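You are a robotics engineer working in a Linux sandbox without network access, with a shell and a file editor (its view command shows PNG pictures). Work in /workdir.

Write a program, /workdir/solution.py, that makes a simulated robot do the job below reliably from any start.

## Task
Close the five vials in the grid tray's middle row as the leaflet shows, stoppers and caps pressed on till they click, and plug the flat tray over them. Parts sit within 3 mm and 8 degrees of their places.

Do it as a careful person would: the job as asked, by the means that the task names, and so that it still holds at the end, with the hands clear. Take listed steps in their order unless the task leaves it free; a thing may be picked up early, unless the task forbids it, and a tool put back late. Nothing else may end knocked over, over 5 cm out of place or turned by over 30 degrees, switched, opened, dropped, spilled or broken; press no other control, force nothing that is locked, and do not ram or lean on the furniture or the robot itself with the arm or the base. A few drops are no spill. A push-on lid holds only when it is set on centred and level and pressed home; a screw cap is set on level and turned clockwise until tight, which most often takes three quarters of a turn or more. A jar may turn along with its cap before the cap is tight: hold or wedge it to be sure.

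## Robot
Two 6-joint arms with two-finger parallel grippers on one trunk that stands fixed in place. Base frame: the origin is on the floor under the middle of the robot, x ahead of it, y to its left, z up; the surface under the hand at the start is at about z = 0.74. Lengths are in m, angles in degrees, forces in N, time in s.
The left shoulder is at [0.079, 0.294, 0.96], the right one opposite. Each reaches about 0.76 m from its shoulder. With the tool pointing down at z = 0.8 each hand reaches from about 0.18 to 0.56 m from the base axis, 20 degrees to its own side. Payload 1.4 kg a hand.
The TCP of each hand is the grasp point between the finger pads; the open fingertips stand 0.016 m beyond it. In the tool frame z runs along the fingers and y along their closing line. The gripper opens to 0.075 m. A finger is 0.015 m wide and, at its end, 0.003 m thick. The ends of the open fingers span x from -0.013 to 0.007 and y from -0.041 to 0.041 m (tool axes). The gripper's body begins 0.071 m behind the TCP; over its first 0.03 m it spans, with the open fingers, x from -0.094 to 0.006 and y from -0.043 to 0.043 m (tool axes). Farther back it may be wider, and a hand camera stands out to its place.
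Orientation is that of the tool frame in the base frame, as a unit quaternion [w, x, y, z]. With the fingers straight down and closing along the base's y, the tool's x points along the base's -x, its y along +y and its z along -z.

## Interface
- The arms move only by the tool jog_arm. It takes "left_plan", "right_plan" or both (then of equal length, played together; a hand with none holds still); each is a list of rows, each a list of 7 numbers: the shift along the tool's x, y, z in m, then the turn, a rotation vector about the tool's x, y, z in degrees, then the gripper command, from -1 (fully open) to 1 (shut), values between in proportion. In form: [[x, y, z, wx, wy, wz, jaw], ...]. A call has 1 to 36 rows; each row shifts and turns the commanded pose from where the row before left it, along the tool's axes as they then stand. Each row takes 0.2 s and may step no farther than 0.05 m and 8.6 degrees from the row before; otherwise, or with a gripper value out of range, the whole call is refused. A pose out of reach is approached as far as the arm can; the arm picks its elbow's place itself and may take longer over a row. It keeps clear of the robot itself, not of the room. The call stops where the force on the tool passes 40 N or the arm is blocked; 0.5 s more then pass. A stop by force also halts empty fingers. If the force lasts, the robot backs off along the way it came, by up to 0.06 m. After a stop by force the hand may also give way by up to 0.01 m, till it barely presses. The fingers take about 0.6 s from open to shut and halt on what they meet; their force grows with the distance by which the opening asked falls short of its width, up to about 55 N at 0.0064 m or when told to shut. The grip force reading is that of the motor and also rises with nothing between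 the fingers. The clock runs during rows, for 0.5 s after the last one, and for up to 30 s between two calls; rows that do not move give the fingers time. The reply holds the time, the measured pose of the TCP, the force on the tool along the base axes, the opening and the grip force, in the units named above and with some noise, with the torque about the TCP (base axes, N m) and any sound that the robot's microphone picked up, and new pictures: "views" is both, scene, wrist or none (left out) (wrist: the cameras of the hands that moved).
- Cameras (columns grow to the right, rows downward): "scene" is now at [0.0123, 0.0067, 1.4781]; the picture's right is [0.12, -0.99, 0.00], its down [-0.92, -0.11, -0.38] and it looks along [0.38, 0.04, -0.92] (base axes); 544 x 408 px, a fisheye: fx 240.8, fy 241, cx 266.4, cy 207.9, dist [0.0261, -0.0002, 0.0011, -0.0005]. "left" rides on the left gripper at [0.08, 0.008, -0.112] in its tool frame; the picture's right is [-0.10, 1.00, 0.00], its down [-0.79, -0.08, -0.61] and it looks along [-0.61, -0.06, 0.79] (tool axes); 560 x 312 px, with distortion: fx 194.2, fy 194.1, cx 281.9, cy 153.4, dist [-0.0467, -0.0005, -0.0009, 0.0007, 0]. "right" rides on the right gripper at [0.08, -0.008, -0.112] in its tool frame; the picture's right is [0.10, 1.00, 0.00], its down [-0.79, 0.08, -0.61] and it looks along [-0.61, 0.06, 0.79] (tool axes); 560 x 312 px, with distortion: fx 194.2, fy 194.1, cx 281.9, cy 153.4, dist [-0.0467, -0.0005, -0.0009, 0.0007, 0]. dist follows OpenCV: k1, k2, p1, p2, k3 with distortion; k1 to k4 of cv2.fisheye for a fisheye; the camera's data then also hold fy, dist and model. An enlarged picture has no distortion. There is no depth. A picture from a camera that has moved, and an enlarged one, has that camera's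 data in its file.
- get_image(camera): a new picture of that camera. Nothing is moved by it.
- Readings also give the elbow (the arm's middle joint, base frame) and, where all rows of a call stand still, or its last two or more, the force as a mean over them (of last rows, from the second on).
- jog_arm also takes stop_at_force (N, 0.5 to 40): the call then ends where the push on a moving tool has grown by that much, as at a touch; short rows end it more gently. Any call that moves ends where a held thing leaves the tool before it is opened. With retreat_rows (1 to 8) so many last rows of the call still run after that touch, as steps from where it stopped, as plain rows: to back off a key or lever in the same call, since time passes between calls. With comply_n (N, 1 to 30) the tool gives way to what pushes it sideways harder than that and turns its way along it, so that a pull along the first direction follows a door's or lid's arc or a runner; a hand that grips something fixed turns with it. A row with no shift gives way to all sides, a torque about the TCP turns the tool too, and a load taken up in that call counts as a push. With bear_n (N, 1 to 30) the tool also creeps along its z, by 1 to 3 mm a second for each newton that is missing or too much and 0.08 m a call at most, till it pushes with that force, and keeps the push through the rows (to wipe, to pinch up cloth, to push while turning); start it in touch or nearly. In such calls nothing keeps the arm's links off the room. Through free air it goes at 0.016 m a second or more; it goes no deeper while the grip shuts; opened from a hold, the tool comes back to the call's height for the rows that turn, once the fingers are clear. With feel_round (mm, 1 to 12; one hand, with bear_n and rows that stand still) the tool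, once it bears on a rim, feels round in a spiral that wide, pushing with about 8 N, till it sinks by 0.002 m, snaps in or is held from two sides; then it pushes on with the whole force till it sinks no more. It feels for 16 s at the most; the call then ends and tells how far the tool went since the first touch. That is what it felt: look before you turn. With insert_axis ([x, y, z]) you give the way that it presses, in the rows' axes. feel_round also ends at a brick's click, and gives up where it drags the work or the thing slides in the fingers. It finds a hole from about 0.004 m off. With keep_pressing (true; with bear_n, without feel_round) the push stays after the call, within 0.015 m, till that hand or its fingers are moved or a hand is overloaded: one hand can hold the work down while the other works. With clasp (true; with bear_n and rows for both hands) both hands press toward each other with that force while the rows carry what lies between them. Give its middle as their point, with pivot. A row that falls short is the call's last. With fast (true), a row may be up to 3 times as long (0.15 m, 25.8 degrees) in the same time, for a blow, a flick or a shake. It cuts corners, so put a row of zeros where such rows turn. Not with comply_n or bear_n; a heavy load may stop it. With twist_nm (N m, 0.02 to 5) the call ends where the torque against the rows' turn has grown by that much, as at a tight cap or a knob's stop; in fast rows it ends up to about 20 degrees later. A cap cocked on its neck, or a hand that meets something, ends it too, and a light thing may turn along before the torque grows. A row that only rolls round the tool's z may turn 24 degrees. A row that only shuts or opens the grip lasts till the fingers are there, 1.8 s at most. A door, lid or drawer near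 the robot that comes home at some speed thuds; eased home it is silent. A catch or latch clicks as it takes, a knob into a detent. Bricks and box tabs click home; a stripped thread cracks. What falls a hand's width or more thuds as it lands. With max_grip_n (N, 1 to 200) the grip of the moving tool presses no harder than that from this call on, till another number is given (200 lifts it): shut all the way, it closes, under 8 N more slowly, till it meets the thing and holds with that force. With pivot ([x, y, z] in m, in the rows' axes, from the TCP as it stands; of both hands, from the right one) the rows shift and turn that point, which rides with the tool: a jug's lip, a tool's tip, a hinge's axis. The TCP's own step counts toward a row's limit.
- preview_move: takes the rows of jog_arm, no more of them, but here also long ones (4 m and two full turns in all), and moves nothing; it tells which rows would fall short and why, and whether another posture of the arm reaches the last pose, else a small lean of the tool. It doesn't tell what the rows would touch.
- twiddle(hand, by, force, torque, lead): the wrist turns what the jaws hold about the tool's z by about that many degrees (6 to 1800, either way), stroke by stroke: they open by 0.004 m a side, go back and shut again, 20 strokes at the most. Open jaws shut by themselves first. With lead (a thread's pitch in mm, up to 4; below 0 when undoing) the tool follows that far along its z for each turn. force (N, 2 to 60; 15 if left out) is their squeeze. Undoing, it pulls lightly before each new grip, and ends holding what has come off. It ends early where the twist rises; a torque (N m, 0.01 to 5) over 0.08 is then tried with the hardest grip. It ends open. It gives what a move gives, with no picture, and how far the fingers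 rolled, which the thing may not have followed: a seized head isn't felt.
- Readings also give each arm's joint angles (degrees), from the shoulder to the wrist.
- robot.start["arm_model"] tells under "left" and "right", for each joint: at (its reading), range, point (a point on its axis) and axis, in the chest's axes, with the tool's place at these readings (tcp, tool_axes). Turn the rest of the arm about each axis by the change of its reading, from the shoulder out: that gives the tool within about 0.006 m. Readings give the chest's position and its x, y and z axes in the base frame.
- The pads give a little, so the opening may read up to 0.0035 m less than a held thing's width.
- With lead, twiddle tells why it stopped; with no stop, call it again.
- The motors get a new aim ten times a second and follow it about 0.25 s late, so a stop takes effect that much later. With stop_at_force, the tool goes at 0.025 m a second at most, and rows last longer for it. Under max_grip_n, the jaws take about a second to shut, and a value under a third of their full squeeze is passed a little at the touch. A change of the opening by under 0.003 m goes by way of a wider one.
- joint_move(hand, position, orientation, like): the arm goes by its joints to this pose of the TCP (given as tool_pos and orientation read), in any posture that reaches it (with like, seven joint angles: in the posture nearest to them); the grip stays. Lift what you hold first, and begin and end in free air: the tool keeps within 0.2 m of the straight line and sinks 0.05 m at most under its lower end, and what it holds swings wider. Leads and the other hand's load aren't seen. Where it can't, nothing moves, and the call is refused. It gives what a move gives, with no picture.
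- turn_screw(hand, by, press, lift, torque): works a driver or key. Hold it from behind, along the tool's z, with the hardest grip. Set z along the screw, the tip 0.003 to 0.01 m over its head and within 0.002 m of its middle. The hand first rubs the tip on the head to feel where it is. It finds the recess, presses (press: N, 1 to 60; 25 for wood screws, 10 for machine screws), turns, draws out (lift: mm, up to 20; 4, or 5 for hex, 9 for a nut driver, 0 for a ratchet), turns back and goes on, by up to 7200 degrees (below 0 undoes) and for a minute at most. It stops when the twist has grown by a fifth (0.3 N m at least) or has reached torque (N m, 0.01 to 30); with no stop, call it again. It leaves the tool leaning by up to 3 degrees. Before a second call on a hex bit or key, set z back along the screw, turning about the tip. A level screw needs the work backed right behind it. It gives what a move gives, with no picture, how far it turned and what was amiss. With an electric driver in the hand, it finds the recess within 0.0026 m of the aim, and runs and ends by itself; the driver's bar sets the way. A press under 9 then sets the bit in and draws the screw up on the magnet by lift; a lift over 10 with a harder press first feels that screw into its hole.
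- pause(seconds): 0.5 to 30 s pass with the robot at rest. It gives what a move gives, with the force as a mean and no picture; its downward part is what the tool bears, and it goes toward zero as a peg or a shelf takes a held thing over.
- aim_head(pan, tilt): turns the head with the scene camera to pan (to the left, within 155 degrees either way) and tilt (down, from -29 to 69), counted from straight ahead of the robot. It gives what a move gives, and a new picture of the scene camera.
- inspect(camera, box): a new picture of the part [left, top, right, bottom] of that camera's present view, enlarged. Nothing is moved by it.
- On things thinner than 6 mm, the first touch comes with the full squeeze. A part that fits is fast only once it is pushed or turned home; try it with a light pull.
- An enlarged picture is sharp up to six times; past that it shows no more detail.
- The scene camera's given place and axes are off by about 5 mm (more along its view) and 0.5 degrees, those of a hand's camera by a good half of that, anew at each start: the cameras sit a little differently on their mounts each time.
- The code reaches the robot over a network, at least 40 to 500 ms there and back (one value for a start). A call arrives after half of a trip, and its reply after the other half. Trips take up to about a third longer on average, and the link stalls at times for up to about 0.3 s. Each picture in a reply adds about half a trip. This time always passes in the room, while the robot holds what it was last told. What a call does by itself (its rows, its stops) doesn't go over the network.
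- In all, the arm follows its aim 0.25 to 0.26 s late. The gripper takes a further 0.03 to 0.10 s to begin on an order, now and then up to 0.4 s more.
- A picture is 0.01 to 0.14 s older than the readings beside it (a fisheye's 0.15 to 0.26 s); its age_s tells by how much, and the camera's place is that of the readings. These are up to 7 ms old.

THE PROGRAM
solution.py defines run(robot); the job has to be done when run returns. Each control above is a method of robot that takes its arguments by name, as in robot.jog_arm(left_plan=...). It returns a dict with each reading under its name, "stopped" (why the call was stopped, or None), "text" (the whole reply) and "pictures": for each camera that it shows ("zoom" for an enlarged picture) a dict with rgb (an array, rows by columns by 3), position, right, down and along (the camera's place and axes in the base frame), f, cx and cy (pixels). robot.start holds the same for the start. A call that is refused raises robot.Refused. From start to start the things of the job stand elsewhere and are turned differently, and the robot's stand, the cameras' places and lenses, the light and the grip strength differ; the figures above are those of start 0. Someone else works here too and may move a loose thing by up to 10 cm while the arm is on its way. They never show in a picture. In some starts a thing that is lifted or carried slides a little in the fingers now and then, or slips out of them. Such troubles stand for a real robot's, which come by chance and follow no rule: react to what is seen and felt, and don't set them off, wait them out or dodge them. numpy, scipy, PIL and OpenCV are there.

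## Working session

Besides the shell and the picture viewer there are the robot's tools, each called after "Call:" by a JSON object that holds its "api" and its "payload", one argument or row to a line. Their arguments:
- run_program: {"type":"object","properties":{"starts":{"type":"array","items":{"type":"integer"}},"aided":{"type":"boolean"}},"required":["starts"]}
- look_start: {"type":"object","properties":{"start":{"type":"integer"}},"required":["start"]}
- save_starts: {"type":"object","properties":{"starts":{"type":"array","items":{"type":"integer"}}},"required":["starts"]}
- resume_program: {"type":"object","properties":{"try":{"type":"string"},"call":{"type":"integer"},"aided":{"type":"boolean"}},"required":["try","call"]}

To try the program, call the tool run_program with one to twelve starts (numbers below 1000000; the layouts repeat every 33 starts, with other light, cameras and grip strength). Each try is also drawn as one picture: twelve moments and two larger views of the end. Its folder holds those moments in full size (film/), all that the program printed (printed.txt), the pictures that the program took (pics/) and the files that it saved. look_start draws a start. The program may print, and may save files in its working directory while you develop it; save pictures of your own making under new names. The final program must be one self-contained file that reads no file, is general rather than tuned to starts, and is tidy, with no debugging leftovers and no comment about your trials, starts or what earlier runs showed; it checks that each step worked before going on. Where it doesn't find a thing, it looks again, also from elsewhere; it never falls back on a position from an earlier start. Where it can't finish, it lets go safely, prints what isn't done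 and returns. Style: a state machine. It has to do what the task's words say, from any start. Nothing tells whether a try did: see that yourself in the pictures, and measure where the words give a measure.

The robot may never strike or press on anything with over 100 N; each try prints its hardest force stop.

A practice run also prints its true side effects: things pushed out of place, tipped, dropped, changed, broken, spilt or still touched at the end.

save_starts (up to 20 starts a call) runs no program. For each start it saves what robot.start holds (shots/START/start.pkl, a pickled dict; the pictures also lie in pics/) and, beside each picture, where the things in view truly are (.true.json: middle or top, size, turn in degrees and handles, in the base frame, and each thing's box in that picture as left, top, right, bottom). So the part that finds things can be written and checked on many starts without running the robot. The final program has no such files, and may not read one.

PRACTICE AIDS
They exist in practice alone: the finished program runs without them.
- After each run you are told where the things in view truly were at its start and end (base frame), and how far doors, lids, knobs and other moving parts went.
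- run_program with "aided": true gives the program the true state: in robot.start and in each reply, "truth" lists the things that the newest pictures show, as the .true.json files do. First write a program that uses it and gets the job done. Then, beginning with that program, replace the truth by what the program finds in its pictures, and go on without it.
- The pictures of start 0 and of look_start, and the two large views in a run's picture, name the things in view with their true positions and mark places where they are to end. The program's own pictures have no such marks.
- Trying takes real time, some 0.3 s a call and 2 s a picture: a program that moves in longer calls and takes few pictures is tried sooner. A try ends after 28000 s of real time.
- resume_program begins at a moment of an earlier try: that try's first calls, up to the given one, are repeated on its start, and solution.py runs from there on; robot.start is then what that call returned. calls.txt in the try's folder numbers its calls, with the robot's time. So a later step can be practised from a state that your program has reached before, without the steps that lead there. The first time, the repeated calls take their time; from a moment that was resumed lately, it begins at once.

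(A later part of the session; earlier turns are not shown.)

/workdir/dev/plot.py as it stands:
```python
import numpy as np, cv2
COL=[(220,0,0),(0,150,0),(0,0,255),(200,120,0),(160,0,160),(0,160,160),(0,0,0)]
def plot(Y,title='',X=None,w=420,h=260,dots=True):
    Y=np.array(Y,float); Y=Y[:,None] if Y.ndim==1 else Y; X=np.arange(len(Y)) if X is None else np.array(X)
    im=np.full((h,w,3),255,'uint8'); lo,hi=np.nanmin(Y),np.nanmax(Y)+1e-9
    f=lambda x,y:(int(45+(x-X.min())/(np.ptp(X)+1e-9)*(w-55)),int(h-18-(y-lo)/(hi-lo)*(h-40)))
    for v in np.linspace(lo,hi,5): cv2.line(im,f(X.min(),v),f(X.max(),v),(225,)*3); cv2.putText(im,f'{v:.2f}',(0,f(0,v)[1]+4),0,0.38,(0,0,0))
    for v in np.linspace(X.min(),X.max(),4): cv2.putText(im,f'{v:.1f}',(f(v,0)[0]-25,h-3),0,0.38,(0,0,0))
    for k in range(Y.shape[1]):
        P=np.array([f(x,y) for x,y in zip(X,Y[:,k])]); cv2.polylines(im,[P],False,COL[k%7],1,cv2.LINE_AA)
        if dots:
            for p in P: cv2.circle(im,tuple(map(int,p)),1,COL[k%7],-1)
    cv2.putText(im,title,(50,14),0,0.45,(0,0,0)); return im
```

```bash
cd /workdir && cat src/10_geometry.py
```

```text
"""Closes five vials in the grid tray's middle row and plugs the cover tray over them."""
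import itertools
import re
from collections import namedtuple
from contextlib import suppress
from dataclasses import dataclass
from enum import Enum
from functools import partial

import cv2
import numpy as np
from scipy.ndimage import map_coordinates, minimum_filter1d
from scipy.optimize import linear_sum_assignment
from scipy.spatial.distance import cdist
from scipy.spatial.transform import Rotation

MM = 1e-3
DEG = np.pi / 180
X, Y, Z = np.eye(3)
TABLE = 0.74


class Trouble(Exception):
    """A step did not work out as expected."""


# ---------------------------------------------------------------- geometry

def norm(v):
    return np.linalg.norm(v, axis=-1)


def unit(v):
    return v / (norm(v)[..., None] + 1e-12)


def wrap(angle, period=2 * np.pi):
    return (angle + period / 2) % period - period / 2


def bearing(v):
    return np.arctan2(v[..., 1], v[..., 0])


def turn(rotvec):
    return Rotation.from_rotvec(np.array(rotvec).reshape(-1, 3)).as_matrix().reshape(np.shape(rotvec) + (3,))


def turn_of(matrix):
    return Rotation.from_matrix(matrix.reshape(-1, 3, 3)).as_rotvec().reshape(matrix.shape[:-1])


def combinations(*values):
    """One flat array for each list of values; together they run through every combination."""
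    return [each.ravel() for each in np.meshgrid(*values, indexing="ij")]


def circle(count):
    angle = (np.arange(count) + 0.5) * 2 * np.pi / count
    return np.c_[np.cos(angle), np.sin(angle), np.zeros(count)]


def beyond(a, b):
    """The signed distance from a body that is bounded by two surfaces at right angles, given those from each."""
    return np.where((a > 0) & (b > 0), np.hypot(a, b), np.maximum(a, b))


class Pose:
    """A rigid placement, or an array of them; calling it carries points from its own frame to the outer one."""

    def __init__(self, p=(0.0, 0.0, 0.0), R=np.eye(3)):
        count = np.broadcast_shapes(np.shape(p)[:-1], np.shape(R)[:-2])
        self.p, self.R = np.zeros(count + (3,)) + p, np.zeros(count + (3, 3)) + R

    @staticmethod
    def stack(poses):
        return Pose(np.concatenate([pose.p.reshape(-1, 3) for pose in poses]),
                    np.concatenate([pose.R.reshape(-1, 3, 3) for pose in poses]))

    def __call__(self, points):
        return points @ self.R.swapaxes(-1, -2) + (self.p if np.ndim(points) == 1 else self.p[..., None, :])

    def __matmul__(self, other):
        return Pose((self.R @ other.p[..., None])[..., 0] + self.p, self.R @ other.R)

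    def __add__(self, shift):
        return Pose(self.p + shift, self.R)

    def __getitem__(self, index):
        return Pose(self.p[index], self.R[index])

    def __len__(self):
        return len(self.p)

    @property
    def inverse(self):
        return Pose(R=self.R.swapaxes(-1, -2)) @ Pose(-self.p)

    @property
    def axis(self):
        return self.R[..., 2]

    @property
    def tilt(self):
        return np.arccos(np.clip(self.R[..., 2, 2], -1, 1))

    def stepped(self, step):
        return Pose(self.p + step[..., :3], turn(step[..., 3:]) @ self.R)

    def step_to(self, other):
        return np.concatenate([other.p - self.p, turn_of(other.R @ self.R.swapaxes(-1, -2))], -1)


def spun(axis, angle):
    return Pose(R=turn(np.multiply.outer(angle, axis)))


def leaning(heading, pitch):
    """The tool with a level closing line and the fingers `pitch` off straight down, toward `heading`."""
    return spun(Z, heading) @ spun(Y, np.pi - pitch)


def robust_fit(residual, x, spread, scale, rounds=3):
    """Gauss-Newton with Cauchy weights and a zero-mean prior of the given spread."""
    for _ in range(rounds):
        r = residual(x)
        jacobian = np.stack([(residual(x + 1e-6 * e) - r) / 1e-6 for e in np.eye(len(x))], 1)
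        weighted = jacobian.T / (scale ** 2 + r ** 2)
        x = x - np.linalg.solve(weighted @ jacobian + np.diag(spread ** -2.0), weighted @ r + x / spread ** 2)
    return x


# ---------------------------------------------------------------- pictures

class View:
    """A picture with its lens and the pose (right, down, along) of its camera."""

    def __init__(self, picture, pose=None):
        self.rgb = np.asarray(picture["rgb"], np.float32)
        self.size = np.array(self.rgb.shape[1::-1])
        self.focal = np.array([picture["f"], picture.get("fy", picture["f"])])
        self.centre = np.array([picture["cx"], picture["cy"]]) - 0.5
        self.model = picture.get("model")
        self.dist = np.array(picture.get("dist", ()), float)
        u, _, v = np.linalg.svd(np.array([picture[axis] for axis in ("right", "down", "along")]).T)
        self.pose = Pose(picture["position"], u @ v) if pose is None else pose
        self.clear = np.pad(np.ones(self.size[::-1] - 6, np.uint8), 3)
        self.tool = None

    def pixels(self, flat):
        """Pixels of points on the camera's plane at unit depth."""
        k, r2 = self.dist, (flat ** 2).sum(-1, keepdims=True)
        if self.model == "fisheye":
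            r = np.sqrt(r2) + 1e-12
            a = np.arctan(r)
            flat = flat * a / r * (1 + k[0] * a ** 2 + k[1] * a ** 4 + k[2] * a ** 6 + k[3] * a ** 8)
        elif len(k):
            r2 = np.minimum(r2, 5.0)
            skew = k[[3, 2]]
            flat = flat * (1 + k[0] * r2 + k[1] * r2 ** 2 + k[4] * r2 ** 3 + 2 * (flat @ skew)[..., None]) + skew * r2
        return self.centre + self.focal * flat

    def flat(self, pixels):
        flat = (np.asarray(pixels, float) - self.centre) / self.focal
        if not len(self.dist):
            return flat
        undistort = cv2.fisheye.undistortPoints if self.model == "fisheye" else cv2.undistortPoints
        return undistort(flat.reshape(-1, 1, 2), np.eye(3), self.dist).reshape(flat.shape)

    def project(self, points):
        local = (np.asarray(points) - self.pose.p) @ self.pose.R
        return self.pixels(local[..., :2] / np.maximum(local[..., 2:], 1e-3))

    def on_level(self, pixels, height):
        flat = self.flat(pixels)
        rays = np.concatenate([flat, np.ones_like(flat[..., :1])], -1) @ self.pose.R.T
        return self.pose.p + rays * (height - self.pose.p[2]) / rays[..., 2:]

    def shows(self, pixels):
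        at = np.clip(pixels + 0.5, 0, self.size - 1).astype(int)
        return self.clear[at[..., 1], at[..., 0]] > 0

    def mask(self, corners, border=0):
        """Leaves the part of the picture that a convex body takes up, and `border` pixels more, out of all matching."""
        hull = cv2.convexHull(self.project(corners).clip(-5000, 5000).round().astype(np.int32))
        cv2.fillConvexPoly(self.clear, hull, 0)
        cv2.polylines(self.clear, [hull], True, 0, 2 * border + 1)

    def hide(self, shape, pose, border=2):
        for block in shape.blocks:
            self.mask(pose(block.points), border)

    def sample(self, points):
        """Colours at a grid of points in the room; zero outside the picture."""
        return cv2.remap(self.rgb, self.project(points).astype(np.float32), None, cv2.INTER_LINEAR)

    def scale_at(self, point):
        """Pixels per metre at a point."""
        return self.focal[0] / max((point - self.pose.p) @ self.pose.R[:, 2], 0.02)

    def box_around(self, point, radius):
        """The box whose enlargement shows `radius` round the point."""
        local = self.pose.inverse(point)
        middle, half = local[:2] / local[2], radius / local[2]
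        wanted = np.r_[middle - half, middle + half]
        box = np.r_[self.pixels(middle) - 5, self.pixels(middle) + 5]
        gain = 0.7 * self.focal[0] / (1 + (middle @ middle + half if self.model == "fisheye" else 0))
        for _ in range(12):
            corners = self.flat(box[[[0, 1], [2, 1], [0, 3], [2, 3]]])
            box += gain * (wanted - np.r_[corners.min(0), corners.max(0)])
            box = np.clip(box, [0, 0, 16, 16], np.r_[self.size - 16, self.size])
        return [int(round(v)) for v in box]


def blueness(rgb):
    return (rgb[..., 2] - rgb[..., 1]) / 100


def darkness(rgb):
    return -np.sqrt(np.maximum(rgb[..., 1], 0) / 30)


def whiteness(rgb):
    return rgb.min(-1) / 150


def greyness(rgb):
    return 4 * (rgb[..., 0] - rgb[..., 1]) / (rgb[..., 1] + 30)


def colours(rgb):
    """Brightness and two hues, for glass, whose edges may go either way."""
    red, green, blue = np.moveaxis(np.log(np.maximum(rgb, 0) + 20), -1, 0)
    return np.dstack([green, 2 * (red - green), 2 * (blue - green)])


def find_edges(image, pixels, normals, reach):
    """Along each normal: the offset of the steepest fall (of colour pictures, change) and its size."""
    pace = 0.25 if reach <= 4 else 0.5
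    gap = int(round(2 / pace))
    offsets = np.arange(-reach - 1, reach + 1.01, pace)
    at = pixels[:, None] + normals[:, None] * offsets[:, None]
    layers = np.moveaxis(np.atleast_3d(image), 2, 0)
    profiles = np.stack([map_coordinates(layer, [at[..., 1], at[..., 0]], order=1, mode="nearest")
                         for layer in layers], -1)
    fall = profiles[:, :-gap] - profiles[:, gap:]
    fall = fall[..., 0] if len(layers) == 1 else norm(fall)
    offsets = offsets[gap // 2:-gap // 2]
    peak = (fall * (1 - 0.4 * (offsets / reach) ** 2)).argmax(1)
    size = fall[np.arange(len(peak)), peak]
    weight = np.clip(fall - 0.5 * size[:, None], 0, None) * (abs(offsets - offsets[peak, None]) < 2.5) + 1e-9
    return weight @ offsets / weight.sum(1), size


def drawn(view, outline, pose):
    """A model's edge points, their pixels and their outward normals in the picture."""
    eye = pose.inverse(view.pose.p)
    points, outward = outline(eye)
    ahead = (pose(points) - view.pose.p) @ view.pose.axis > 15 * MM
    points, outward = points[ahead], outward[ahead]
    pixels = view.project(pose(points))
    along = view.project(pose(points + 1e-5 * unit(np.cross(points - eye, outward)))) - pixels
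    return points, pixels, unit(np.c_[along[:, 1], -along[:, 0]])


def seek(view, image, outline, guesses, shifts, pace, contrast):
    """The guesses, best first, each moved by that one of the shifts, `pace` apart, at which it meets most edges.

    Guesses count a little less the farther they are turned from the first.
    """
    down, right = np.gradient(np.atleast_3d(cv2.GaussianBlur(image, (0, 0), 0.8)), axis=(0, 1))
    power = 1 if image.ndim == 2 else 2
    fall = ((-right - 1j * down) ** power).sum(2) * view.clear
    fall = (fall / (abs(fall) + (contrast / power ** 2) ** power)).astype(np.complex64)
    fall = cv2.GaussianBlur(fall[..., None].view(np.float32), (0, 0), 0.6 * pace * view.scale_at(guesses.p[0]))
    found = []
    for guess in guesses:
        points, _, normals = (each[::1 + len(each) // 150] for each in drawn(view, outline, guess))
        at = np.clip(view.project(guess(points) + shifts[:, None]) + 0.5, 0, view.size - 1).astype(int)
        scores = (fall.view(np.complex64)[at[..., 1], at[..., 0], 0] @ (normals @ [1, -1j]) ** power).real
        trust = 1 - 0.04 * np.tanh(norm(guesses[0].step_to(guess)[3:]) / (10 * DEG))
        found.append((trust * scores.max() / max(len(points), 1), guess + shifts[scores.argmax()]))
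    return [pose for _, pose in sorted(found, key=lambda each: -each[0])]


def disc(axes, radius, pace):
    """Shifts all over a disc in the plane of the first two axes."""
    steps = np.arange(-(radius // pace), radius // pace + 1) * pace
    shifts = np.stack(combinations(steps, steps), -1)
    return shifts[norm(shifts) <= radius] @ axes[:, :2].T


def both_ways(most, pace):
    """Zero, and then steps to either side."""
    return np.r_[0, np.outer(np.arange(pace, 1.001 * most, pace), [1, -1]).ravel()]


class Match(namedtuple("Match", "pose share count")):
    """A fitted pose, with the share and the number of the model's edge points that the picture bears out."""

    @property
    def merit(self):
        return self.count * self.share


def best_of(matches):
    return max(matches, key=lambda match: match.merit, default=Match(None, 0.0, 0))


def match_edges(view, image, outline, guess, spread, reaches, contrast, axes=np.eye(3), start=None, centre=np.zeros(3)):
    """Moves a model from `guess`, or from `start`, till its edges lie on those of the picture.

    `outline(eye)` gives edge points and their outward normals in the model's frame. `spread` tells how far
    `guess` may be off along `axes` and about them at the model's `centre`; `reaches` are the rounds' search widths.
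    """
    frame, pivot, back = np.kron(np.eye(2), axes), guess @ Pose(centre), Pose(-centre)
    x = np.zeros(6) if start is None else frame.T @ pivot.step_to(start @ Pose(centre))
    scale = view.scale_at(pivot.p)
    share, count = 0.0, 0
    for reach in reaches:
        reach = max(2.0, np.ceil(reach * scale))
        points, pixels, normals = drawn(view, outline, pivot.stepped(frame @ x) @ back)
        keep = view.shows(pixels)
        if keep.sum() < 12:
            return Match(guess, 0.0, 0)
        points, pixels, normals = points[keep] - centre, pixels[keep], normals[keep]
        offset, size = find_edges(image, pixels, normals, reach)
        found, edges = size > contrast, pixels + normals * offset[:, None]

        def residual(trial):
            moved = view.project(pivot.stepped(frame @ trial)(points[found]))
            return ((moved - edges[found]) * normals[found]).sum(1)

        x = robust_fit(residual, x, np.asarray(spread) / 3, reach / 4)
        count = int((abs(residual(x)) < max(0.8, 0.2 * MM * scale)).sum())
        share = count / len(points)
    return Match(pivot.stepped(frame @ x) @ back, share, count)


class Block:
    """A convex body: a level rectangle grown by the radii of (radius, height) pairs. All are given in mm."""

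    def __init__(self, *profile, half=(0, 0), at=(0, 0)):
        radii, heights = np.array(profile, float).T * MM
        ring = circle(64)
        core = (np.r_[at, 0] + np.sign(ring) * np.r_[half, 0]) * MM
        self.points = np.concatenate([core + ring * r + Z * h for r, h in zip(radii, heights)])
        self.centre = np.r_[np.array(at) * MM, heights[[0, -1]].mean()]
        self.half = np.r_[np.array(half) * MM, np.ptp(heights) / 2]
        self.radius = radii.max()

    def distance(self, points):
        dx, dy, dz = np.moveaxis(abs(points - self.centre) - self.half, -1, 0)
        return beyond(beyond(dx, dy) - self.radius, dz)

    def balls(self):
        """Rows (x, y, z, radius) of balls that roughly fill the block."""
        half = np.maximum(self.half - Z * 0.6 * self.radius, 0)
        spans = [c + np.linspace(-h, h, 1 + int(np.ceil(h / (9 * MM)))) for c, h in zip(self.centre, half)]
        return np.stack(combinations(*spans, self.radius), -1)

    def rim(self, eye):
        """Corners of the silhouette, and the outward normals of the planes through its sides and the eye."""
        across = np.linalg.svd((eye.clip(self.points.min(0), self.points.max(0)) - eye)[None])[2]
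        local = (self.points - eye) @ across.T
        corners = self.points[cv2.convexHull((local[:, 1:] / local[:, :1]).astype(np.float32), returnPoints=False)[:, 0]]
        normals = unit(np.cross(corners - eye, np.roll(corners, -1, 0) - corners))
        return corners, normals * np.sign(normals @ (eye - self.centre))[:, None]

    def beside(self, points, eye):
        """How far outside the silhouette the points are seen."""
        return ((points - eye) @ self.rim(eye)[1].T).max(1)


class Shape:
    """A union of blocks."""

    def __init__(self, *blocks, pace=0.7 * MM):
        self.blocks, self.pace = blocks, pace
        self.points = np.concatenate([block.points for block in blocks])
        self.centre = (self.points.min(0) + self.points.max(0)) / 2
        self.size = norm(self.points - self.centre).max()
        self.height = self.points[:, 2].max()
        self.balls = np.concatenate([block.balls() for block in blocks])

    def distance(self, points):
        return np.min([block.distance(points) for block in self.blocks], 0)

    def nearest(self, point):
        return point.clip(self.points.min(0), self.points.max(0))

    def outline(self, eye):
        """Points and normals of the silhouette as seen from `eye`."""
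        rims = [block.rim(eye) for block in self.blocks]
        parts = []
        for corners, normals in rims:
            sides = np.roll(corners, -1, 0) - corners
            ends = np.cumsum(norm(sides))
            along = np.arange(self.pace / 2, ends[-1], self.pace)
            side = np.searchsorted(ends, along)
            points = corners[side] + sides[side] + unit(sides[side]) * (along - ends[side])[:, None]
            free = np.all([((points + 0.1 * MM * normals[side] - eye) @ other.T).max(1) > 0 for _, other in rims], 0)
            parts.append((points[free], normals[side[free]]))
        return joined(parts)


class Cloud:
    """A body made of balls, given as rows (x, y, z, radius)."""

    def __init__(self, balls):
        self.centres, self.radii = balls[:, :3], balls[:, 3]
        self.points = np.r_[self.centres - balls[:, 3:], self.centres + balls[:, 3:]]

    def distance(self, points):
        return (cdist(points.reshape(-1, 3), self.centres) - self.radii).min(1).reshape(points.shape[:-1])


def placed(pose, balls):
    centres = pose(balls[:, :3])
    return np.concatenate([centres, np.broadcast_to(balls[:, 3:], centres[..., :1].shape)], -1)


def joined(outlines):
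    return tuple(np.concatenate(each) for each in zip(*outlines))
```

```bash
cd /workdir && cat src/27_survey.py && cat dev/t32.py dev/env.py dev/job.py
```

```text
# ---------------------------------------------------------------- finding things on the table

WORKSPACE_MIDDLE = np.array([0.56, -0.03, TABLE])
WORKSPACE_HALF = np.array([0.41, 0.63])


def level_grid(middle, half, pace, height):
    """Points of a level grid; rows run along x, columns along y."""
    xs, ys = (np.arange(m - h, m + h, pace) for m, h in zip(middle, np.broadcast_to(half, 2)))
    return np.stack(np.broadcast_arrays(xs[:, None], ys, height), -1)


def opened(mask, size):
    return cv2.morphologyEx(mask.astype(np.uint8), cv2.MORPH_OPEN, cv2.getStructuringElement(cv2.MORPH_ELLIPSE, (size, size)))


def hole_spots(view, near, radius):
    """Round dark spots of a hole's size on the level of the tray's top."""
    pace = 1.5 * MM
    grid = level_grid(near[:2], radius, pace, TRAY_TOP)
    white = whiteness(view.sample(grid))
    dark = opened(white < 0.82 * cv2.morphologyEx(white, cv2.MORPH_CLOSE, np.ones((27, 27))), 3)
    _, _, stats, middles = cv2.connectedComponentsWithStats(dark)
    area = stats[:, 4] * pace ** 2 / (np.pi * HOLE_RADIUS ** 2)
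    fill = stats[:, 4] / stats[:, 2:4].max(1).clip(1) ** 2
    spots = middles[(area > 0.55) & (area < 1.6) & (fill > 0.55)]
    return grid[0, 0] + np.c_[spots[:, ::-1] * pace, np.zeros(len(spots))]


def tray_guesses(spots, expected, count=8):
    """The placements of the hole grid that explain most spots, each with its pairs (spot, hole)."""
    seen, model = spots[:, 0] + 1j * spots[:, 1], HOLES[:, 0] + 1j * HOLES[:, 1]
    guesses = []
    for a, b in itertools.permutations(seen, 2):
        factor = (b - a) / HOLE_PITCH
        if factor.imag < 0 or not 0.82 < abs(factor) < 1.2:
            continue
        for middle in a - factor * model:
            gaps = abs(seen[:, None] - middle - factor * model)
            near = np.flatnonzero(gaps.min(1) < 10 * MM)
            score = (1 - gaps.min(1)[near] / (20 * MM)).sum() - 10 * abs(middle - complex(*expected[:2]))
            guesses.append((score, middle, np.angle(factor), near, gaps.argmin(1)[near]))
    kept = []
    for _, middle, angle, near, holes in sorted(guesses, key=lambda guess: -guess[0]):
        if len(near) < 4 or len(kept) == count:
            break
        pose = spun(Z, angle) + [middle.real, middle.imag, TRAY_TOP]
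        if all(norm(pose(SOCKETS) - other(SOCKETS)).max() > 25 * MM for other, _, _ in kept):
            kept.append((pose, spots[near], HOLES[holes]))
    return kept


def find_tray(view, near, radius, spread):
    """The best match of the grid tray within `radius` of a point, or None."""
    matches, white = [], whiteness(view.rgb)
    for guess, spots, holes in tray_guesses(hole_spots(view, near, radius + 0.15), near):
        pixels = view.project(spots)
        step = robust_fit(lambda x: (view.project(guess.stepped(x)(holes)) - pixels).ravel(),
                          np.zeros(6), np.asarray(spread), 1.5, 6)
        matches.append(match_edges(view, white, tray_outline, guess, spread,
                                   (3 * MM, 1.5 * MM, 0), 0.08, start=guess.stepped(step)))
    best = best_of(matches)
    return best if best.share > 0.45 and best.count > 70 else None


class TableMap(View):
    """Pictures from one place, redrawn as if the camera looked straight down; later ones replace earlier ones."""
    PACE = 1.25 * MM
    ON_TABLE = np.array([0.03, 0.03, 1e-4, 1e-3, 1e-3, 0.2])

    def __init__(self, views, middle, half):
        grid = level_grid(middle, half, self.PACE, TABLE)
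        rgb, seen = views[0].sample(grid), views[0].shows(views[0].project(grid))
        coarse = rgb.copy()
        for view in views[1:]:
            part = view.shows(view.project(grid))
            fine = view.sample(grid)[part]
            rgb[part] = fine * np.median((coarse[part][::7] + 1) / (fine[::7] + 1), 0)
        eye = views[0].pose.p
        cy, cx, f = (eye - grid[0, 0]) / self.PACE + [0.5, 0.5, 0]
        super().__init__({"rgb": rgb, "f": f, "cx": cx, "cy": cy, "position": eye, "right": Y, "down": X, "along": -Z})
        self.grid = grid
        self.clear &= seen
        self.compare_with_table()

    def compare_with_table(self):
        """Gives each pixel its colour relative to the bare table near it, and marks what is not table."""
        logs = np.log(cv2.GaussianBlur(self.rgb, (0, 0), 0.8) + 8)
        green = (logs[..., 1] - logs[..., 0] > 0.08) & (logs[..., 1] > logs[..., 2] - 0.1) & (self.clear > 0)
        table = np.median(logs[green][::11], 0) if green.sum() > 500 else np.zeros(3)
        for _ in range(2):
            self.light = (logs - table)[..., 1]
            self.red, _, self.blue = np.moveaxis(logs - table, 2, 0) - self.light
            bare = (np.hypot(self.red, self.blue) < 0.12) & (self.light > -0.6) & (self.clear > 0)
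            sums = cv2.resize(np.dstack([logs, bare]) * bare[..., None], None, fx=1 / 8, fy=1 / 8, interpolation=cv2.INTER_AREA)
            sums = cv2.GaussianBlur(sums, (0, 0), 5) + 0.01 * sums.mean((0, 1)) + 1e-9
            table = cv2.resize(sums[..., :3] / sums[..., 3:], bare.shape[::-1])
        self.bare = opened(bare, 3) > 0
        self.top = np.zeros_like(self.clear)
        for patch in sorted(self.patches(opened(bare, 9), 0.01), key=len)[-1:]:
            cv2.fillConvexPoly(self.top, cv2.convexHull(patch.astype(np.int32)), 1)

    def patches(self, mask, least, most=np.inf):
        """Pixels of the connected parts of a mask whose areas lie between the bounds."""
        _, labels, stats, _ = cv2.connectedComponentsWithStats(mask.astype(np.uint8) & self.clear)
        return [np.argwhere(labels[top:top + height, left:left + width] == label)[:, ::-1] + [left, top]
                for label, (left, top, width, height, area) in enumerate(stats)
                if label and least < area * self.PACE ** 2 < most]

    def stains(self, image, cover):
        """At how many points the cover's slab is darker than elsewhere along it, with no post before it."""
        eye, face = cover.inverse(self.pose.p), level_grid((0, 0), (0.129, 0.019), 2 * MM, SLAB.centre[2])
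        shades = self.value(image, cover(face))
        spots = face[shades < np.median(shades, 0) - 0.4]
        hidden = [post.blocks[-1].beside(spots, eye) < 3 * MM for post in POSTS if eye[2] < SLAB.centre[2]]
        return len(spots) - np.sum(hidden)

    def fit_cover(self, image, middle, lengthwise, tilt):
        """Its size gives its height but roughly, so it is put on the table if it is near; a likely pose counts more."""
        alone, level = abs(tilt) in (0, *COVERS.rests), TABLE + 2.5 * MM * (tilt == 0)
        guess = lengthwise @ COVERS.resting(tilt) + Z * level
        face = np.r_[guess(SLAB.centre)[:2], guess(SLAB.points)[:, 2].max() - 6 * MM]
        pose, share, count = match_edges(self, image, cover_outline, guess + (self.on_level(middle, face[2]) - face),
                                         [0.03, 0.03, 5 * MM, 0.015 if alone else 0.1, 0.04, 0.1],
                                         (10 * MM, 5 * MM, 3 * MM, 0, 0), 0.15, lengthwise.R, centre=SLAB.centre)
        count /= 1 + self.stains(image, pose) / 100
        gap, sight = pose(COVER.points)[:, 2].min() - level, pose(SLAB.centre) - self.pose.p
        if abs(gap) > 16 * MM:
            return Match(pose, share, 0.6 * count * (gap > 0))
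        return Match(pose + sight * -gap / sight[2], share, count * (1.2 if alone else 1))

    def find_cover(self, white):
        """Tries the cover at every roll on every long white patch."""
        image, matches = greyness(self.rgb) + self.light, []
        bright = (self.light + self.red > white - 0.25) & (self.blue > -0.4) & ~self.bare
        for patch in self.patches(opened(bright, 5) & self.top, 15e-4, 0.03):
            middle, sides, angle = cv2.minAreaRect(patch.astype(np.float32))
            if max(sides) * self.PACE > 0.2:
                lengthwise = spun(Z, -angle * DEG + (np.pi / 2 if sides[0] > sides[1] else 0))
                matches += [self.fit_cover(image, middle, lengthwise, tilt) for tilt in (-64, 64, *range(-165, 181, 15))]
        return best_of(match for match in matches if match.share > 0.4 and match.count).pose

    def find_stand(self, cover):
        """The cover's stand: under the cover, or wherever much is left unexplained."""
        image = greyness(self.rgb)
        rest = cv2.distanceTransform(1 - opened(~self.bare & self.clear & self.top, 7), cv2.DIST_L2, 3) * self.PACE
        places = self.grid[::3, ::3][(opened(~self.bare, 25) & self.top & (rest < 45 * MM))[::3, ::3] > 0]
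        guesses = seek(self, image, STAND.outline, Pose(places[:1]), places - places[0], 5 * MM, 0.05) if len(places) else []
        if cover is not None:
            beneath = Pose([[*cover(SLAB.centre)[:2], TABLE]])
            guesses += seek(self, image, STAND.outline, beneath, disc(np.eye(3), 30 * MM, 3 * MM), 4 * MM, 0.05)
        matches = [match_edges(self, image, STAND.outline, guess, self.ON_TABLE / 3, (6 * MM, 3 * MM, 0), 0.12)
                   for guess in guesses]
        return best_of(match for match in matches if match.share > 0.4 and match.count > 20).pose

    def value(self, image, points):
        at = np.clip(self.project(points) + 0.5, 0, self.size - 1).astype(int)
        return image[at[..., 1], at[..., 0]]

    def find_parts(self):
        near_top = cv2.dilate(self.top, np.ones((9, 9)))
        grey = (abs(self.red - 0.26) < 0.13) & (abs(self.blue - 0.09) < 0.17)
        marks = ((CAPS, self.blue > 0.45, 350, 1000, 7), (VIALS, grey & (self.light > -0.08), 170, 800, 13),
                 (STOPPERS, grey & (self.light < -0.5), 170, 520, 9))
        things = []
        for kind, mask, least, most, height in marks:
            image = kind.feature(self.rgb)
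            for patch in self.patches(opened(mask & self.clear, 7) & near_top, least * MM ** 2, most * MM ** 2):
                guess = Pose(self.on_level(patch.mean(0), TABLE + height * MM) - Z * height * MM)
                match = match_edges(self, image, kind.shape.outline, guess, self.ON_TABLE * [1, 1, 1, 1, 1, 1e-3],
                                    (4 * MM, 0), 2 * kind.contrast)
                if match.share > 0.57:
                    things.append(Thing(kind.shape, match.pose))
                    self.hide(*things[-1], 3)
        return things

    def find_clutter(self):
        """Upright cylinders round all that is neither table nor a known thing, and tall boxes for the large."""
        things, eye = [], self.pose.p
        for patch in self.patches(opened(~self.bare & self.clear & self.top, 7), 2.5e-4):
            points = self.on_level(patch, TABLE)
            frame = spun(Z, bearing(points.mean(0) - eye)) + [*eye[:2], TABLE]
            local = frame.inverse(points)
            (near, right, _), (far, left, _) = local.min(0), local.max(0)
            radius = (left - right) / 2
            if radius < 55 * MM:
                height = max(1.3 * (far - near - 2 * radius) / far * (eye[2] - TABLE), 10 * MM) + 6 * MM
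                block = Block((radius / MM + 2, 0), (radius / MM + 2, height / MM))
                things.append(Thing(Shape(block), frame @ Pose([near + radius, left - radius, 0])))
            else:
                half = np.ptp(points, axis=0) / 2
                block = Block((1, 0), (1, min(2 * half.max() / MM, 280)), half=half[:2] / MM)
                things.append(Thing(Shape(block), Pose(points.min(0) + half)))
        return things


def find_leaflet(view, tray):
    """The board that stands behind the tray, or None."""
    image = whiteness(view.rgb)
    guesses = spun(Z, both_ways(15 * DEG, 3 * DEG)) @ LEAFLET_LEAN + [tray.p[0] + 0.13, tray.p[1], TABLE]
    guess = seek(view, image, LEAFLET.outline, guesses, disc(np.eye(3), 0.22, 7 * MM), 9 * MM, 0.05)[0]
    match = match_edges(view, image, LEAFLET.outline, guess, TableMap.ON_TABLE, (20 * MM, 10 * MM, 0), 0.08)
    return match.pose if match.share > 0.35 else None


class Head:
    """The head camera, which always looks down on the table in the same way."""

    def __init__(self, robot):
        self.robot, self.whole, self.pose = robot, None, None

    def overview(self):
        """The whole picture, and enlarged tiles of the table."""
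        self.whole = View(self.robot.aim_head(pan=0, tilt=66)["pictures"]["scene"])
        self.pose = self.whole.pose
        return [self.whole] + [self.look_at(WORKSPACE_MIDDLE + [x, y, 0], 0.21)
                               for x in (-0.19, 0.12) for y in (0.36, 0.01, -0.34)]

    def look_at(self, point, radius):
        reply = self.robot.inspect(camera="scene", box=self.whole.box_around(point, radius))
        return View(reply["pictures"]["zoom"], self.pose)

    def look_over(self, tray):
        return self.look_at(tray(Z * 50 * MM), 0.175)

    def register(self, tray):
        """Corrects the camera's pose by the grid tray, which now holds all its vials."""
        view = self.look_over(tray)
        view.hide(CLOSED_ROW, tray)
        self.pose = tray @ sight_tray(view, tray).inverse @ view.pose


class Scene:
    """What stands on the table, as the head camera shows it. `stacks` counts the parts on each of the five seats."""

    def __init__(self, views, stacks):
        self.map = chart = TableMap(views, WORKSPACE_MIDDLE, WORKSPACE_HALF)
        self.things = [Thing(TRUNK, Pose())]
        match = find_tray(chart, WORKSPACE_MIDDLE, 0.25, chart.ON_TABLE)
        if match is None:
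            raise Trouble("the grid tray is not to be seen")
        self.tray = match.pose
        white = np.median(chart.value(chart.light + chart.red, self.tray((HOLES[1:5] + HOLES[5:9]) / 2)))
        self.add(TRAY, self.tray)
        for seat in np.flatnonzero(stacks):
            self.add(CLOSED_VIAL, self.tray @ Pose(HOLES[seat]))
        views[0].hide(TRAY, self.tray, 0)
        self.add(LEAFLET, find_leaflet(views[0], self.tray), 4)
        cover = chart.find_cover(white)
        self.add(COVER, cover)
        self.add(STAND, chart.find_stand(cover))
        self.things += chart.find_parts()
        self.things += chart.find_clutter()

    def add(self, shape, pose, border=2):
        if pose is not None:
            self.things.append(Thing(shape, pose))
            self.map.hide(shape, pose, border)

    def loose(self, kind):
        return [thing.pose for thing in self.things if thing.shape is kind.shape]

    def without(self, point):
        """All things but the part that stands at that point, or the vial under it."""
        return [thing for thing in self.things
                if norm(thing.pose(Z * 25 * MM * (thing.shape is CLOSED_VIAL)) - point) > 4 * MM or thing.shape is STAND]
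"""t32.py KIND RUNS: per carried part: error of the believed place against truth at the first align (sight frame: along, across, z), drift, attempts"""
from env import *
K={k.name:k for k in SMALL_PARTS}[sys.argv[1]]
def carries(run,K):
    L=load_log('runs/'+run); M=[m for m in matches(run,kind=K.name)]; C=[]
    for (v,g,p,d),nx in zip(M,M[1:]):
        if d['fn']!='sight_held': continue
        if d['who']=='pick': C.append([])
        T=(L[d['n']][2].get('truth') or [])+(L[nx[3]['n']][2].get('truth') or []); true=None
        tr=[t for t in T if 'grid tray' in t['name']]; c=p(K.shape.centre)
        t=min([t for t in T if t['name'].endswith(K.name)],key=lambda t:norm(t['centre']-c),default=None)
        if nx[3]['fn']=='sight_tray' and tr and t and d['who']!='pick': true=t['centre']-(np.array(tr[0]['centre'])+Z*.014)+nx[2].p
        C[-1].append((v,g,p,d,true,t and t.get('tilt',0)))
    return C
if __name__=='__main__':
  for run in sys.argv[2:]:
    for c in carries(run,K):
        A=[e for e in c if e[3]['who'] in('align','carry') and e[4] is not None][:3]
        if not A: continue
        err=np.mean([(p(K.shape.centre)-t)@spun(Z,bearing(p.p-v.pose.p)).R for v,g,p,d,t,_ in A],0)
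        dep=[norm(p(K.shape.centre)-v.pose.p)*1e3 for v,g,p,*_ in c]; d0=norm(c[0][1](K.shape.centre)-c[0][0].pose.p)*1e3
        print(run[9:],c[0][3]['n'],'tries',sum(e[3]['who']=='insert' for e in c),'err',err*1e3,'drift %.1f %.1f'%(dep[3]-d0,dep[-1]-d0),'tilt pick %.0f/%s align %.0f/%s'%(c[0][2].tilt/DEG,c[0][5],A[-1][2].tilt/DEG,A[-1][5]))
import sys,glob; sys.path.insert(0,'/workdir/dev')
import os; os.chdir("/workdir"); os.path.exists("pics/a.png") and os.remove("pics/a.png")
from base import load_log,quat_R
from mont import mont
from plot import plot
for _f in sorted(glob.glob('/workdir/src/*.py')): exec(compile(open(_f).read(),_f,'exec'))
np.set_printoptions(suppress=True,precision=int(os.environ.get("P",1)),linewidth=200)
def draw(v,pts,col=(255,0,0),im=None,k=1):
    if im is None: im=cv2.resize(v.rgb.astype('uint8'),None,fx=k,fy=k,interpolation=cv2.INTER_CUBIC)
    for p in (v.project(pts)+.5)*k-.5:
        if abs(p).max()<1e4: cv2.circle(im,(int(round(p[0])),int(round(p[1]))),1,col,-1)
    return im
def extra(r):
    return [l for l in r['text'].split('\n') if not l.startswith(('t:','left_','right_','chest','head pan')) and 'allow a turn' not in l and 'times; it has' not in l]
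from base import load_notes
def matches(run,**o):
    L=load_log('runs/'+run)
    for w,d in load_notes('runs/'+run):
        if w!='match' or any(d[k] not in o[k].split(',') for k in o): continue
        v=View(list(L[d['n']][2]['pictures'].values())[0],Pose(*d['cam'])); v.tool=Pose(*d['tool'])
        v.clear=np.unpackbits(d['clear'])[:v.clear.size].reshape(v.clear.shape)
        yield v,Pose(*d['guess']),Pose(*d['pose']),d
"""load(run,n,state): a pickled job, with the current src"""
from env import *
import env,gzip,pickle
class _R: pass
def load(run,n,state):
    class U(pickle.Unpickler):
        def persistent_load(s,i):
            if isinstance(i,tuple): m=TableMap.__new__(TableMap); m.__dict__.update(i[1]); return m
            return _R if i=='robot' else getattr(env,i)
    with gzip.open(f'runs/{run}/job_{n}_{state}.pkl','rb') as f: return U(f).load()
def name(shape): return next((n for n,v in vars(env).items() if v is shape),'clutter')
```

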